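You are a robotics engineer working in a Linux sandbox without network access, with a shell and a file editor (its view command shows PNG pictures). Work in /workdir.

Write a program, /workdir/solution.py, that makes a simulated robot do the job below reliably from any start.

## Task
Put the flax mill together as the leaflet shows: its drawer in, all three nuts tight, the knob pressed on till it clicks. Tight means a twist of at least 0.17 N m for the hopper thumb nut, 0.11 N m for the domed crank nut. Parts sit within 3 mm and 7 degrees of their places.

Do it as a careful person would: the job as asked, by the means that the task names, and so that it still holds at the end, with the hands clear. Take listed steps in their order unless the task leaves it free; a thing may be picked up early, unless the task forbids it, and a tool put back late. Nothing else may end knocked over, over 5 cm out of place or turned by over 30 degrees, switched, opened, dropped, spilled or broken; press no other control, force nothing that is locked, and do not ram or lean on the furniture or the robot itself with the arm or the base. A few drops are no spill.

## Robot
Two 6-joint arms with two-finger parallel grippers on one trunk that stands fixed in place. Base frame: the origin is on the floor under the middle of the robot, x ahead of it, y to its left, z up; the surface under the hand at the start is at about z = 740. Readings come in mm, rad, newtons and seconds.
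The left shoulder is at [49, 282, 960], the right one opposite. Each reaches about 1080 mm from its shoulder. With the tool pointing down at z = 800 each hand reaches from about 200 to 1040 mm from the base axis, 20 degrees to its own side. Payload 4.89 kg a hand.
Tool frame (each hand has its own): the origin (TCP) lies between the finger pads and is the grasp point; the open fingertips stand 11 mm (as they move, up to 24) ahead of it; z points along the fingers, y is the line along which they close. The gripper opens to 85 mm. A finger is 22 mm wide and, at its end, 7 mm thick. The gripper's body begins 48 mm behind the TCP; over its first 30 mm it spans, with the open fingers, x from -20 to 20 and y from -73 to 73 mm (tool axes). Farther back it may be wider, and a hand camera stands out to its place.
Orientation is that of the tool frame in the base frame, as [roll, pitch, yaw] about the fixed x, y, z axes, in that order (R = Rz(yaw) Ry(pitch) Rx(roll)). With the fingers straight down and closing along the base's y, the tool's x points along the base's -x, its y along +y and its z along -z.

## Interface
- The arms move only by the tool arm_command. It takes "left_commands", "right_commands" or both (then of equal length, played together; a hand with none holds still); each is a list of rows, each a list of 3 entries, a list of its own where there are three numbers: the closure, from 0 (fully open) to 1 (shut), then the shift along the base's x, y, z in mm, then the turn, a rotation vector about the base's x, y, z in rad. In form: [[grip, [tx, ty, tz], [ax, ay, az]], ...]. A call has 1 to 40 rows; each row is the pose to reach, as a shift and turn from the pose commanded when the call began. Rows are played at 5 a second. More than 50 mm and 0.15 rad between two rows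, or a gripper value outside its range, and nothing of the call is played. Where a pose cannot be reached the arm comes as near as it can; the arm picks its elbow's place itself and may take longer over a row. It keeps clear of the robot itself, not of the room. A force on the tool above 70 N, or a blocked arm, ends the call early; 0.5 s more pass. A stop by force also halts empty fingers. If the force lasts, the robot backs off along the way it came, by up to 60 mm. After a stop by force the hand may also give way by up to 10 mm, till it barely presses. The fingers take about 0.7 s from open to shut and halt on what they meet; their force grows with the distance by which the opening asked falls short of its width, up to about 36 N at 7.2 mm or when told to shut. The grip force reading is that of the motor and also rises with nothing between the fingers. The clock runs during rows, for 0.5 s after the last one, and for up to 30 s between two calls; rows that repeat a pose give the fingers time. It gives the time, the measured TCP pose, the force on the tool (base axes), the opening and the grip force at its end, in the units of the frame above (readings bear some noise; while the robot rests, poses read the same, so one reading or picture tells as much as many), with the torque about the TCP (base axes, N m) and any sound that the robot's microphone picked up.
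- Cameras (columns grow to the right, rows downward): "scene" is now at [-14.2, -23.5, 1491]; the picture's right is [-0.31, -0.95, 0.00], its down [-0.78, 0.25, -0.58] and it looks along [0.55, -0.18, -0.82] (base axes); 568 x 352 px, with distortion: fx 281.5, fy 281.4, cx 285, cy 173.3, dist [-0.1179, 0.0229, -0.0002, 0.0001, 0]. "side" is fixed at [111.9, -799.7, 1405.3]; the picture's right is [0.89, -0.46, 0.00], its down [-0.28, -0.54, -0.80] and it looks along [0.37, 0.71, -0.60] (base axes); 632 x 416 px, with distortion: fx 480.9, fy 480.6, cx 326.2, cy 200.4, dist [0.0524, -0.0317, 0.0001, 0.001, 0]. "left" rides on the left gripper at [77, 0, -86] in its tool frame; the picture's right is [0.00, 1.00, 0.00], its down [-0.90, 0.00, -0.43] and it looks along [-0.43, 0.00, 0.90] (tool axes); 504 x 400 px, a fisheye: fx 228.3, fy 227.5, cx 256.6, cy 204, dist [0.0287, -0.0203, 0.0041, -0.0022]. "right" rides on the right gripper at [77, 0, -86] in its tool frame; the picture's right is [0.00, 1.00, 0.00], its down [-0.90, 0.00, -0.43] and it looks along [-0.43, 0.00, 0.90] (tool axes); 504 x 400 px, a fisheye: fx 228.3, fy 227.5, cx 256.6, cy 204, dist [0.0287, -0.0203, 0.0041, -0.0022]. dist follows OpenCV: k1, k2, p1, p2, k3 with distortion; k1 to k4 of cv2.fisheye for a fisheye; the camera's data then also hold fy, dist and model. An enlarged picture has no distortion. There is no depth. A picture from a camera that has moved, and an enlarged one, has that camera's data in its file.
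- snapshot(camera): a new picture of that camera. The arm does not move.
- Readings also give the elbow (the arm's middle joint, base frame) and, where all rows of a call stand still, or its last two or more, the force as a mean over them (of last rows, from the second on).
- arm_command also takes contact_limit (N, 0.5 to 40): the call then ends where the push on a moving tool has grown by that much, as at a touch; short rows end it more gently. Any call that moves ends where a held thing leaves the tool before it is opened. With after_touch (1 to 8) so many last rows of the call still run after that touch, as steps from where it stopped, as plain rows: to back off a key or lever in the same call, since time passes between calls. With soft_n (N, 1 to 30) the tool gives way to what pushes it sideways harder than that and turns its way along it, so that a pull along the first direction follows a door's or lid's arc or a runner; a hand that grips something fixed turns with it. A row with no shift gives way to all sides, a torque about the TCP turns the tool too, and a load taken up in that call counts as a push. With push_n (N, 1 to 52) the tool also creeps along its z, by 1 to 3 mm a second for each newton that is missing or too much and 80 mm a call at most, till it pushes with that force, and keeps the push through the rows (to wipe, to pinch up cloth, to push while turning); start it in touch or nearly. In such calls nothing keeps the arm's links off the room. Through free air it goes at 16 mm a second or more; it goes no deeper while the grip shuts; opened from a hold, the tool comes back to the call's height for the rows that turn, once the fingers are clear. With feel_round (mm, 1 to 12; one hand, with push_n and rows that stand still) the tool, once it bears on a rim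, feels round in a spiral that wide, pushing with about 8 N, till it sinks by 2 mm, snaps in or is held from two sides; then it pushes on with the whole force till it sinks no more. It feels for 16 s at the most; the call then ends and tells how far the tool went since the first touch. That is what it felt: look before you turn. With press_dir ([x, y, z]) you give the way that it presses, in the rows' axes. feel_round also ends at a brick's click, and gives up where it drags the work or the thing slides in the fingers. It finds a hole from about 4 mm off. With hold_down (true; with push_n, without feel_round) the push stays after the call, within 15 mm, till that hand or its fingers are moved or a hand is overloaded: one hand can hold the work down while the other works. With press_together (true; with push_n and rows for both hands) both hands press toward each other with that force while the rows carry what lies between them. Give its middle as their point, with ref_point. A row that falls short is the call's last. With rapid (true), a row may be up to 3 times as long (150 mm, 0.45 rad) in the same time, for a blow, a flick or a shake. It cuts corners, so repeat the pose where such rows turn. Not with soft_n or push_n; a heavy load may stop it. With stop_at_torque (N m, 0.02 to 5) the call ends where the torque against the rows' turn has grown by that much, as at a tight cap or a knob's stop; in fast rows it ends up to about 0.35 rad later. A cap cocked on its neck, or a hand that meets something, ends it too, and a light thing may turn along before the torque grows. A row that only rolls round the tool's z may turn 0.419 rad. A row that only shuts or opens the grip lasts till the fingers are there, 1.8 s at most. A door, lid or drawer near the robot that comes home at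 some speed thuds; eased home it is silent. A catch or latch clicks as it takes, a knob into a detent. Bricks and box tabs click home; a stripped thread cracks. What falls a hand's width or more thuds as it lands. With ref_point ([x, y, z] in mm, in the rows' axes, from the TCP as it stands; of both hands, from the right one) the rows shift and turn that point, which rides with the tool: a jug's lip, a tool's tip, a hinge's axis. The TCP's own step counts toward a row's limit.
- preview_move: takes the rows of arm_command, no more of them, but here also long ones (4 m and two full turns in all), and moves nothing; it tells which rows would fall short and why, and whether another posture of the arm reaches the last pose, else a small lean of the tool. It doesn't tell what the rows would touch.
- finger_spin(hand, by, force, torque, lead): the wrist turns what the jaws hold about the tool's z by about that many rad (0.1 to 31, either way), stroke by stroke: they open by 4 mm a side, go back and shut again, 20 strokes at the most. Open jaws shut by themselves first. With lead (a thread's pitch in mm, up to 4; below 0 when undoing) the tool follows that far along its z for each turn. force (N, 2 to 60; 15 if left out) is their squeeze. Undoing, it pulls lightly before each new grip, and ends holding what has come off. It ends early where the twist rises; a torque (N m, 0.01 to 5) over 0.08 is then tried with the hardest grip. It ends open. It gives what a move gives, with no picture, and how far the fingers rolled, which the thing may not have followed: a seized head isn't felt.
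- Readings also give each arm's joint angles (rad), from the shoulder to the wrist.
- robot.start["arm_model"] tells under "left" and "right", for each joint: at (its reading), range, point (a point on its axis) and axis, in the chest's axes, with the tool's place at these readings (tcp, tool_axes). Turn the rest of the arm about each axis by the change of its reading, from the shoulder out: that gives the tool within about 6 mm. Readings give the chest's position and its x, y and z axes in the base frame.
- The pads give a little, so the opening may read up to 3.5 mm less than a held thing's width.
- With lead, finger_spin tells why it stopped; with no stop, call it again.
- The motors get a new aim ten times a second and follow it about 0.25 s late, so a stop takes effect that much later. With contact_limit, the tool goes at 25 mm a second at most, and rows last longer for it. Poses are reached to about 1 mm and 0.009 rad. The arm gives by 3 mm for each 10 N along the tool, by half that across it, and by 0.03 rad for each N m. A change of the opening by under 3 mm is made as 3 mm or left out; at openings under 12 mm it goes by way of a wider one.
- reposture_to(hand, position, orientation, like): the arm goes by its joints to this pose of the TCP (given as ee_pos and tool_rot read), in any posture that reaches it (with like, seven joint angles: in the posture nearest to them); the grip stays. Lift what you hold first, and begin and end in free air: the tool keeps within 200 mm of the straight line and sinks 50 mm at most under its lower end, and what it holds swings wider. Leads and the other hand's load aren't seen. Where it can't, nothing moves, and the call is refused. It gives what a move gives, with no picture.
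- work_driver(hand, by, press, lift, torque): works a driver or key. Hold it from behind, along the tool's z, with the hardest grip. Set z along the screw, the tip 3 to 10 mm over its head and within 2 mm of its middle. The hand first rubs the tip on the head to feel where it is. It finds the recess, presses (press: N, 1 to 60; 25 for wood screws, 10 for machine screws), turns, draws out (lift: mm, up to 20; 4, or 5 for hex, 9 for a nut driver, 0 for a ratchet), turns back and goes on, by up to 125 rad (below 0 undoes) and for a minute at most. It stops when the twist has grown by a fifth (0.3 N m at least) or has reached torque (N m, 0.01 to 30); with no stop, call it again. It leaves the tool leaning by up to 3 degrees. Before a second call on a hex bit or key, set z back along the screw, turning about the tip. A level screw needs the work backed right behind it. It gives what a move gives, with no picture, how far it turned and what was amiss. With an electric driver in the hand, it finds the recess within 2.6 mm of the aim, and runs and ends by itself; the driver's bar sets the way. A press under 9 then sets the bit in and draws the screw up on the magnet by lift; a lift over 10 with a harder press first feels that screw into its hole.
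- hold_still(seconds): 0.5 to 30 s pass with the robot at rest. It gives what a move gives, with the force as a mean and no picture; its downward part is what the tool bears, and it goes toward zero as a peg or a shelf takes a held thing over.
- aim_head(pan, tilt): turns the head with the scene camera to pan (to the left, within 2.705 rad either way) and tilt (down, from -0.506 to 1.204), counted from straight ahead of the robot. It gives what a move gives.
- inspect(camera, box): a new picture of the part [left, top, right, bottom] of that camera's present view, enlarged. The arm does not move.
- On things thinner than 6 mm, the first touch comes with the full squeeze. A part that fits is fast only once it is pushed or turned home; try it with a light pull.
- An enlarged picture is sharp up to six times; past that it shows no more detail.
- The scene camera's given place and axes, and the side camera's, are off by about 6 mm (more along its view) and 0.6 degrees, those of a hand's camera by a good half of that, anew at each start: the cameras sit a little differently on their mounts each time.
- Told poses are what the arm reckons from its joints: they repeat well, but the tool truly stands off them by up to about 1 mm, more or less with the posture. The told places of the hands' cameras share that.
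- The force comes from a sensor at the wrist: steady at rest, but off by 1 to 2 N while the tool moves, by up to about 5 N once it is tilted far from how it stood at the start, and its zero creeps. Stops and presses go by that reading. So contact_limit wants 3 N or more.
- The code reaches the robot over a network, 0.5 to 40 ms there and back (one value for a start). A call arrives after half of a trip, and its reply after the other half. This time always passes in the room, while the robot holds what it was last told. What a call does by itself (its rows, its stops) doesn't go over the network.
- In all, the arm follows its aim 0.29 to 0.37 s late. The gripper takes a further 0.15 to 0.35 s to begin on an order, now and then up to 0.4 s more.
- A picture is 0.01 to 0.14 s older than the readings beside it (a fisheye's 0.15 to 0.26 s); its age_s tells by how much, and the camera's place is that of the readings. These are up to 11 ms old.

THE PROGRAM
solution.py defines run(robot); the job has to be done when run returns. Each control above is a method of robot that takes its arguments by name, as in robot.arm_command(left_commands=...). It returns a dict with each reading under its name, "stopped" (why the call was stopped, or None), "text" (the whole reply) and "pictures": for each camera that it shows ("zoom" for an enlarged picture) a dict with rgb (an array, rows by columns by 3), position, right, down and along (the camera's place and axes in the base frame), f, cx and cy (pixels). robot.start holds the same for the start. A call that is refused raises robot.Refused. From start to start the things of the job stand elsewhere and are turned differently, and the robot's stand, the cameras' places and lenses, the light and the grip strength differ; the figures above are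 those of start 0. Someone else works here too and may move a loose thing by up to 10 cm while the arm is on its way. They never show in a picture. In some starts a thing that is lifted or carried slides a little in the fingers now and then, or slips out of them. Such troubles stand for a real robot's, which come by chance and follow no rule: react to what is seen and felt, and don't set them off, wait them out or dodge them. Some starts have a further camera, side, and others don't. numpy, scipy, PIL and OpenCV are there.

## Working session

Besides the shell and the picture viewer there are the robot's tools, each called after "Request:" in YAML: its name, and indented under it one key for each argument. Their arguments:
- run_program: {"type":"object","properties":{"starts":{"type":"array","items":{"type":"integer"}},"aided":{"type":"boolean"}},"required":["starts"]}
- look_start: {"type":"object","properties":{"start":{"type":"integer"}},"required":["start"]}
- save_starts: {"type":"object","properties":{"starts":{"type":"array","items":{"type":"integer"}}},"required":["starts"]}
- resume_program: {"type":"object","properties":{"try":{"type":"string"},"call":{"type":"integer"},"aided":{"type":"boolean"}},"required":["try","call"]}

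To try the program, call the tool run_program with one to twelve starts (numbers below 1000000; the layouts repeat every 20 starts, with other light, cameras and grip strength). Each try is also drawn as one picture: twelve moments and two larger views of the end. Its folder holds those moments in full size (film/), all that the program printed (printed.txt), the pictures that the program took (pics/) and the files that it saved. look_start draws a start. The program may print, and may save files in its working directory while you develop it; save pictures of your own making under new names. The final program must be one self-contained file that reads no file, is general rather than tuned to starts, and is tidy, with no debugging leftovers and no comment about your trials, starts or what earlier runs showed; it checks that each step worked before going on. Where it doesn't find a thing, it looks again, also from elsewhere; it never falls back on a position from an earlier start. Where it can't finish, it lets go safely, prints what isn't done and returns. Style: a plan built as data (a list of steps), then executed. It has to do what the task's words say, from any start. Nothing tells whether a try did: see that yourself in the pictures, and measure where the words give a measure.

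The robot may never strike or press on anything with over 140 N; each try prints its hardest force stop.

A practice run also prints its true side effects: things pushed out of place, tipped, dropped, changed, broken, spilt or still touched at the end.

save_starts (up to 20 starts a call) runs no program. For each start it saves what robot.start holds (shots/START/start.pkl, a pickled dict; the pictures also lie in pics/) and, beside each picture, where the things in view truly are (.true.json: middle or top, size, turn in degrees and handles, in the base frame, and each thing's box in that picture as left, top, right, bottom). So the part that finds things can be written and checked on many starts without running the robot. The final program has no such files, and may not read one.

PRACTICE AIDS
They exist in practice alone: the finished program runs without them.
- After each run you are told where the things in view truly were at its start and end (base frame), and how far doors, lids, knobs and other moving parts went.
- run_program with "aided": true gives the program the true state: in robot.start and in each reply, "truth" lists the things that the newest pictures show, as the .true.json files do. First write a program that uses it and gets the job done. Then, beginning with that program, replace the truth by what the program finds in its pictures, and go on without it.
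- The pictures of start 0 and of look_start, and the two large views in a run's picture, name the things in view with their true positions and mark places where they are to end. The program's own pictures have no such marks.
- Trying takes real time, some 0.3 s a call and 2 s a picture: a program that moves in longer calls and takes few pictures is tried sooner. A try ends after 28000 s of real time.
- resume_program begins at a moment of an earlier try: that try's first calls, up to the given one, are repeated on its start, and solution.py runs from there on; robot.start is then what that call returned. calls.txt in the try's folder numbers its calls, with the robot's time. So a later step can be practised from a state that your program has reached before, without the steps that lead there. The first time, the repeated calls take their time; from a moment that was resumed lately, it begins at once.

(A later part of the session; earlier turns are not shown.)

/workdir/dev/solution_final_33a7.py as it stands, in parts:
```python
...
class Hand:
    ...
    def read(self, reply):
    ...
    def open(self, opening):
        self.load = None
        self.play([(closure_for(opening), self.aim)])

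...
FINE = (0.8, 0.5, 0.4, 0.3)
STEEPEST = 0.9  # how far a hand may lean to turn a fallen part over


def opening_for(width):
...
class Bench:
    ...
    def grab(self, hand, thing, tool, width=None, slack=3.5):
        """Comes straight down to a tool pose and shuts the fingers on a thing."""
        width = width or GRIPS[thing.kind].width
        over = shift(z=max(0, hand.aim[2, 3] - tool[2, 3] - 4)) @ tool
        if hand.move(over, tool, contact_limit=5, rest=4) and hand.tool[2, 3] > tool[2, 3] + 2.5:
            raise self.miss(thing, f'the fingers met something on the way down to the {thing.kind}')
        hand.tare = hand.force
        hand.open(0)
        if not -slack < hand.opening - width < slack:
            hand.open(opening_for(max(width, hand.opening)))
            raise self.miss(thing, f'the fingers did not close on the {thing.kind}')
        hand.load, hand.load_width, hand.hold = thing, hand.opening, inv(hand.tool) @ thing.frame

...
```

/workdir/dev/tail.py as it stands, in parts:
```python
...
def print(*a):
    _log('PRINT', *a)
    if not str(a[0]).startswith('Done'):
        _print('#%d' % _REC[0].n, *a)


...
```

```bash
cd /workdir; cat src/b_parts.py; cat dev/build.py
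```

```text
# ---------------------------------------------------------------- the things on the table

def bore(colour, radius, chamfer, top):
    """A hole right through a part, with a chamfer at both ends."""
    wide = radius + chamfer
    return Lathe(colour, [(wide, -1, 0), (wide, 0.02), (radius, chamfer), (radius, top - chamfer), (wide, top),
                          (wide, top + 1, 0)], hollow=True)


def socket(colour, radius, depth):
    """A blind hole in a part's underside."""
    return Lathe(colour, [(radius, -1, 0), (radius, 0.32), (radius, depth, 0)], hollow=True)


def stud(x):
    return Lathe('steel', [(2.9, 79, 0), (2.9, 98, 0), (2, 99)], shift(x))


STUDS = (-66, 66)
CRANK_ARM = 72.0
BODY = (Block('wood', (-82, 82), (-52, 52), (0, 77.5), trust=0.1),
        Block('wood', (-79.5, 79.5), (-49.5, 49.5), (70, 80), trust=0),
        Lathe('wood', [(22.6, 68, 0), (22.6, 78.9, 0), (23.7, 80), (23.7, 81, 0)], hollow=True),
        Block('wood', (-6.05, 6.05), (-28.3, 28.3), (68, 80), hollow=True),
        *[Lathe('wood', [(3.33, 60, 0), (3.33, 68)], shift(x, y), True) for x, y in product((-9.45, 9.45), repeat=2)],
        Lathe('steel', [(4, 67, 0), (4, 75.6, 0), (2.63, 77)]),
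        *map(stud, STUDS))

RING_WALL = (Lathe('steel', [(20.9, 0.3), (21.9, 1, 0), (21.9, 21, 0), (20.9, 22)]),
             Lathe('steel', [(15, -1, 0), (15, 0.32), (18.3, 22), (18.3, 23, 0)], hollow=True))
RING_LUGS = [Block('steel', (-4.5, 4.5), (20, 27.3), (0.5, 11.2), turn(z=yaw)) for yaw in (0, pi)]

SHAPES = {
    'leaflet': Shape(
        Block('paper', (0, 2), (-210, 210), (0, 305), turn(y=0.514)),
        Block('paper', (-2, 0), (-210, 210), (0, 269), shift(193) @ turn(y=-0.16)),
        Block('paper', (2, 191), (-210, 210), (0, 2)), period=2 * pi),
    'body': Shape(*BODY, period=pi),
    'drawer': Shape(
        Block('wood', (-28, 28), (0, 92), (0.3, 36)),
        Block('wood', (-23.9, 23.9), (4.4, 87), (4, 36), hollow=True),
        Block('brown', (-33.7, 33.7), (-9, 0), (0.3, 42.5), trust=0.2),
        Lathe('brass', [(4.5, 8, 0), (4.5, 18, 0), (8.8, 18.01), (8.8, 25.6), (6, 28, 0)],
              shift(z=21) @ turn(x=pi / 2)), period=2 * pi),
    'hopper': Shape(
        Lathe('green', [(29, 0.3, 0), (29, 51, 0), (28, 52, 0)]),
        Block('green', (-78, 78), (-12.8, 12.8), (0.3, 5.1)),
        Lathe('green', [(22.8, -1, 0), (22.8, 0.32), (22.8, 10, 0), (26.5, 16, 0), (26.5, 52), (26.5, 53, 0)],
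              hollow=True),
        Block('green', (-2, 2), (-27, 27), (44, 50.8)),
        Lathe('green', [(11.5, 40, 0), (11.5, 51.3), (10.8, 52, 0)]),
        Lathe('green', [(7.4, 39, 0), (7.4, 51.2), (8.2, 52), (8.2, 53, 0)], hollow=True),
        *[Lathe('green', [(3.75, -1, 0), (3.75, 5.1)], shift(x), True) for x in STUDS], period=pi),
    'cover': Shape(Lathe('wood', [(27.8, 0), (29, 1.2), (29, 7.8), (27.8, 9)]), bore('wood', 11.6, 1.25, 9)),
    'crank': Shape(
        Lathe('green', [(11.5, 0.3, 0), (11.5, 8.5, 0)]),
        Lathe('green', [(9.7, 0.3, 0), (9.7, 8.5, 0)], shift(CRANK_ARM)),
        Block('green', (0, CRANK_ARM), (-7.3, 0), (0.3, 8.5), turn(z=0.02)),
        Block('green', (0, CRANK_ARM), (0, 7.3), (0.3, 8.5), turn(z=-0.02)),
        Block('green', (-3.83, 3.83), (-3.83, 3.83), (0, 8.5), hollow=True),
        Lathe('steel', [(3.45, 7.5, 0), (3.45, 24, 0), (2.4, 25)], shift(CRANK_ARM)), period=2 * pi),
    'ring': Shape(*RING_WALL, *RING_LUGS, period=pi),
    'spindle': Shape(
        Lathe('steel', [(13.9, 0.3), (13.9, 2, 0), (7.75, 22, 0), (5, 22.01, 0), (5, 84)]),
        socket('steel', 4.8, 10),
        Block('steel', (-3.3, 3.3), (-3.3, 3.3), (81, 93)),
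        Lathe('steel', [(3, 92, 0), (3, 103, 0), (2.05, 104)]), period=pi / 2),
    'knob': Shape(
        Lathe('brown', [(9.9, 0.3), (9.9, 3.8, 0), (7.7, 7.9, 0), (10.5, 13, 0), (13.8, 17.2, 0),
                        (13.8, 26, 0), (11.1, 30.7, 0), (5.5, 32.6, 0)]),
        socket('brown', 4.8, 16)),
    'collar': Shape(
        Lathe('steel', [(12.7, 0), (12.9, 1, 0), (12.9, 10, 0), (12.7, 11)]),
        bore('steel', 5.42, 0.84, 11)),
    'thumb nut': Shape(
        Lathe('brass', [(6.2, 0), (7, 0.8), (7, 5), (11, 5.01), (11, 13, 0), (10.65, 14)]),
        bore('brass', 3.3, 0.8, 14)),
    'bush': Shape(
        Lathe('brass', [(6.75, 0), (6.75, 9.6), (10.9, 9.61), (10.9, 20.24), (10.14, 21)]),
        bore('brass', 5.32, 0.8, 21)),
    'domed nut': Shape(
        Lathe('brass', [(7.3, 0.3), (7.3, 3), (11.5, 3.01), (11.6, 4, 0), (11.6, 12.6, 0), (8, 16.5, 0), (3, 18, 0)]),
        socket('brass', 3.3, 10)),
}
SLOT = Shape(Block('wood', (-29.2, 29.2), (-52.3, -52), (12, 50)))
LANE = Shape(Block('', (-36, 36), (-177, -53), (10, 60)),
             Block('', (-52, 52), (-148, -60), (20, 60)),
             Block('', (-72, 72), (-156, -60), (58, 140)))
NUTS = ('thumb nut', 'domed nut')
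BRASS = (*NUTS, 'bush')


def fingertip(opening):
    """How far the fingertips stand ahead of the TCP."""
    return np.sqrt(57.15 ** 2 - (opening / 2 - 5.5) ** 2) - 32.75


@lru_cache(None)
def fingers(opening):
    """The fingers in the tool frame, at an opening in whole mm."""
    y, z = opening / 2, fingertip(opening)
    spans = [((-11, 11), (y, y + 7.5), (z - 14, z)),
             ((-12, 12), (y, y + 15), (z - 38, z - 14)),
             ((-19, 19), (y + 2, y + 33), (z - 62, z - 36)),
             ((-20, 20), (20, max(67, y + 33)), (-85, z - 62))]
    return Shape(*[Block('', *span, side) for span in spans for side in (turn(), turn(z=pi))])


WRIST = Shape(Block('', (-20, 20), (-45, 45), (-100, -48)),
              Block('', (-54, 66), (-38, 38), (-170, -100)),
              Block('', (66, 101), (-22, 22), (-115, -80)),
              Lathe('', [(60, -330), (60, -170)]))
FOREARM = Shape(Lathe('', [(55, -55), (55, 190)], turn(x=pi / 2)),
                Lathe('', [(55, 0), (55, 200)], turn(y=-pi / 2)))
LENS = shift(77, 0, -86) @ turn(z=pi / 2) @ turn(x=-0.445)


@dataclass(frozen=True)
class Grip:
    """How a part is held from above: the fingertips' height on it, its width there, the ways in
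    which the fingers may close (0 is along its y) and the point between them."""
    tips: float
    width: float
    yaws: tuple = tuple(np.arange(24) * pi / 12)
    at: tuple = (0, 0)

    def tools(self):
        return [pose([*self.at, self.tips + fingertip(self.width)], yaw) @ DOWN for yaw in self.yaws]


GRIPS = {
    'body': Grip(70, 32.3, (0, pi), (0, 35.9)),
    'drawer': Grip(10, 56, (-pi / 2, pi / 2), (0, 14)),
    'ring': Grip(13.5, 42.3),
    'spindle': Grip(85.5, 6.6, tuple(np.arange(4) * pi / 2)),
    'hopper': Grip(34, 56, (0, pi)),
    'thumb nut': Grip(4.5, 22.4),
    'bush': Grip(11.5, 22),
    'cover': Grip(1.8, 57.7),
    'collar': Grip(2, 26.2),
    'crank': Grip(1.5, 13.6, (0, pi), (26, 0)),
    'domed nut': Grip(3, 23.6),
    'knob': Grip(14, 27.6),
}

# Where a part can be held however it lies: a point, the width there and the lines to close along.
ALONG_X, ALONG_Y, ALONG_Z = [np.array([axis, -axis]) for axis in np.eye(3)]
AROUND = np.array([turn(z=k * pi / 8)[:3, 1] for k in range(16)])
PINCHES = {
    'drawer': [((0, 40, 20), 56, ALONG_X), ((0, 16, 18), 56, ALONG_X),
               ((24, 45, 18), 36, ALONG_Z), ((-24, 45, 18), 36, ALONG_Z)],
    'ring': [((0, 0, 12), 43.8, AROUND), ((0, 0, 18), 43.8, AROUND), ((0, 0, 11), 22, ALONG_Z)],
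    'spindle': [((0, 0, 38), 10, AROUND), ((0, 0, 76), 10, AROUND)],
    'hopper': [((0, 0, 30), 58, AROUND)],
    'thumb nut': [((0, 0, 7.5), 22.4, AROUND), ((0, 0, 7), 14, ALONG_Z)],
    'bush': [((0, 0, 15), 22, AROUND), ((0, 0, 10.5), 21, ALONG_Z)],
    'cover': [((0, 0, 4.5), 58, AROUND)],
    'collar': [((0, 0, 5.5), 26.2, AROUND), ((0, 0, 5.5), 11, ALONG_Z)],
    'crank': [((36, 0, 4.5), 13, ALONG_Y), ((CRANK_ARM, 0, 21), 6.9, ALONG_X)],
    'domed nut': [((0, 0, 8), 23.6, AROUND), ((0, 0, 9), 18, ALONG_Z)],
    'knob': [((0, 0, 21.5), 27.6, AROUND), ((0, 0, 16.3), 32.6, ALONG_Z)],
}

# The turns, about x and y, in which a fallen part may come to rest.
ON_SIDE, ON_HEAD = (0, pi / 2), (0, pi)
TUMBLES = {
    'drawer': [ON_SIDE, (0, -pi / 2), (-pi / 2, 0), (pi + 0.07, 0)],
    'ring': [ON_SIDE, ON_HEAD],
    'spindle': [(0, 1.68)],
    'hopper': [(pi / 2, 0), ON_HEAD],
    'thumb nut': [(0, 0.79), ON_SIDE, ON_HEAD],
    'bush': [(0, 1.21), ON_SIDE, ON_HEAD],
    'cover': [ON_SIDE],
    'collar': [ON_SIDE],
    'crank': [*[(roll, 0) for roll in (0.7, -0.7, pi / 2, -pi / 2, 1.95, -1.95)], (0, pi + 0.2)],
    'domed nut': [ON_SIDE, (0, 2.6), ON_HEAD],
    'knob': [(0, 1.33), ON_SIDE, (0, 2.37), ON_HEAD],
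}


@lru_cache(None)
def postures(kind):
    """The ways in which a part may lie, upright first: the shape so laid, and the part's pose in it."""
    shape = SHAPES[kind]
    ways = [(shape, np.eye(4))]
    for tumble in TUMBLES[kind]:
        laid = turn(*tumble) @ shift(*-shape.middle)
        laid = shift(z=0.3 - apply(laid, shape.points)[:, 2].min()) @ laid
        ways.append((joined([(shape, laid)], shape.period if tumble == ON_HEAD else 2 * pi), laid))
    return ways


@dataclass(eq=False)
class Thing:
    """A part or the leaflet. Its frame is None while it is not found; a fallen one may lie any way up."""
    kind: str
    frame: np.ndarray = None
    fitted: bool = False
    fallen: bool = False

    @property
    def shape(self):
        return SHAPES[self.kind]

    @property
    def middle(self):
        return apply(self.frame, self.shape.middle)

    @property
    def top(self):
        return apply(self.frame, self.shape.points)[:, 2].max()

    @property
    def upright(self):
        return tilt_of(self.frame) < 0.1

    @property
    def postures(self):
        return postures(self.kind) if self.fallen else [(self.shape, np.eye(4))]

    def lose(self):
        self.frame, self.fitted, self.fallen = None, False, True

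    def settle(self):
        """Notes that the thing has come to rest on the table."""
        if self.upright:
            self.frame = pose(self.frame[:3, 3], yaw_of(self.frame))
        foot = apply(self.frame, self.shape.points)[:, 2].min() - self.shape.low[2] * self.upright
        self.frame = shift(z=TABLE - foot) @ self.frame
"""build.py [final] [stop=K] [resume=RUN:K]"""
import sys,glob,pickle,zlib,base64
src=''.join(open(f).read() for f in sorted(glob.glob('/workdir/src/[a-z]_*.py')))
opt=dict(a.split('=') if '=' in a else (a,1) for a in sys.argv[1:])
if 'final' not in opt:
    tail=open('/workdir/dev/tail.py').read()
    if 'stop' in opt: tail=tail.replace('STOP_AFTER = None','STOP_AFTER = '+opt['stop'])
    if 'resume' in opt:
        run,k=opt['resume'].split(':')
        d=pickle.loads(zlib.decompress(open(f'/workdir/runs/{run}/rec.pkl','rb').read()))
        s=dict(d['states'][int(k)],start=d['start'])
        tail=tail.replace('RESUME = None','RESUME = %r'%base64.b64encode(zlib.compress(pickle.dumps(s))).decode())
        print('resume',run,'call',s['call'])
    if 'extra' in opt: tail+=open('/workdir/dev/'+opt['extra']).read()
    src+=tail
compile(src,'solution.py','exec')
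open('/workdir/solution.py','w').write(src)
```

```bash
cd /workdir; cat > solution.py <<'E'
def run(robot):
    print(robot.start['right_opening'], robot.start['right_ee_pos'])
    for w in (50, 46, 40, 0):
        r = robot.arm_command(right_commands=[[1 - w / 85, [0, 0, 0], [0, 0, 0]]])
        h = robot.hold_still(seconds=1)
        print(w, r['right_opening'], r['right_grasp_force'], h['right_opening'], h['right_grasp_force'], r['stopped'], r['clock'])
E
```

```text
(no output)
```

Request:
resume_program:
  try: "045_start1008"
  call: 136

```text
start 1008: the program ran to its end; ended at 187 s after 8 calls; force stops 0; side effects: mill lid is still touched; picture: runs/049_start1008/film.png
truly, at the start (base frame, mm): mill body middle [461.0, -45.0, 789.0], turned -88.0 degrees; burr ring middle [497.0, 94.0, 751.0], turned 173.0 degrees; burr spindle middle [437.0, -182.0, 792.0], turned 161.0 degrees; mill hopper middle [497.0, 253.0, 766.0], turned 93.0 degrees; flanged bush middle [505.0, -246.0, 751.0], turned -16.0 degrees; hopper cover middle [269.0, -111.0, 744.0], turned -143.0 degrees; spacer collar middle [577.0, -327.0, 745.0], turned 50.0 degrees; mill crank middle [261.0, -312.0, 752.0], turned -75.0 degrees; meal drawer middle [356.0, 173.0, 761.0], turned 14.0 degrees; hopper thumb nut middle [374.0, -104.0, 747.0], turned -52.0 degrees; hopper thumb nut middle [345.0, -51.0, 747.0], turned 34.0 degrees; domed crank nut middle [412.0, -278.0, 749.0], turned -1.0 degrees; crank knob middle [573.0, -122.0, 756.0], turned 153.0 degrees; leaflet middle [753.0, -45.0, 873.0], turned -92.0 degrees
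truly, at the end (base frame, mm): mill body middle [461.0, -45.0, 789.0], turned -88.0 degrees; burr ring middle [497.0, 94.0, 751.0], turned 173.0 degrees; burr spindle middle [437.0, -182.0, 792.0], turned 161.0 degrees; mill hopper middle [497.0, 253.0, 766.0], turned 93.0 degrees; flanged bush middle [505.0, -246.0, 751.0], turned -16.0 degrees; hopper cover middle [314.0, -33.0, 745.0], turned -143.0 degrees; spacer collar middle [577.0, -327.0, 745.0], turned 50.0 degrees; mill crank middle [261.0, -312.0, 752.0], turned -75.0 degrees; meal drawer middle [356.0, 173.0, 761.0], turned 14.0 degrees; hopper thumb nut middle [374.0, -104.0, 747.0], turned -52.0 degrees; hopper thumb nut middle [339.0, -199.0, 747.0], turned -57.0 degrees; domed crank nut middle [412.0, -278.0, 749.0], turned -1.0 degrees; crank knob middle [573.0, -122.0, 756.0], turned 153.0 degrees; leaflet middle [753.0, -45.0, 873.0], turned -92.0 degrees
72.5 [314.9, -32.8, 760.4]
50 57.1 31.5 57.1 30.6 None 178.0
46 57.1 30.4 57.1 31.4 None 180.3
40 57.1 31.3 57.1 30.8 None 182.7
0 57.1 30.7 57.1 31.1 None 185.0
```

```bash
cd /workdir; cp -r src src_v9c_before; python3 - <<'E'
p='src/e_bench.py'
s=open(p).read()
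s=s.replace('''STEEPEST = 0.9  # how far a hand may lean to turn a fallen part over
''','''STEEPEST = 0.9  # how far a hand may lean to turn a fallen part over
SQUEEZE = 9  # mm short of a part's width: gives the full force, yet keeps empty fingertips from striking the table
''')
old='''        hand.tare = hand.force
        hand.open(0)
        if not -slack'''
new='''        hand.tare = hand.force
        hand.open(width - SQUEEZE)
        if not -slack'''
assert s.count(old)==1
s=s.replace(old,new)
open(p,'w').write(s)
E
python3 dev/build.py final; diff dev/solution_final_33a7.py solution.py; md5sum solution.py; awk 'length>120' solution.py | wc -l; python3 -c "
import numpy as np
f=lambda o: np.sqrt(57.15**2-(o/2-5.5)**2)-32.75
for w in (58,56,43.8,36,32.3,26.2): print(w, round(f(w-9)-f(w),2), round(f(11)-f(w),2))"
```

```text
988a989
> SQUEEZE = 9  # mm short of a part's width: gives the full force, yet keeps empty fingertips from striking the table
1421c1422
<         hand.open(0)
---
>         hand.open(width - SQUEEZE)
1d75d15a807014a49eface8dffd5124a  solution.py
0
58 1.8 5.06
56 1.71 4.62
43.8 1.15 2.4
36 0.82 1.38
32.3 0.67 1.0
26.2 0.42 0.51
```

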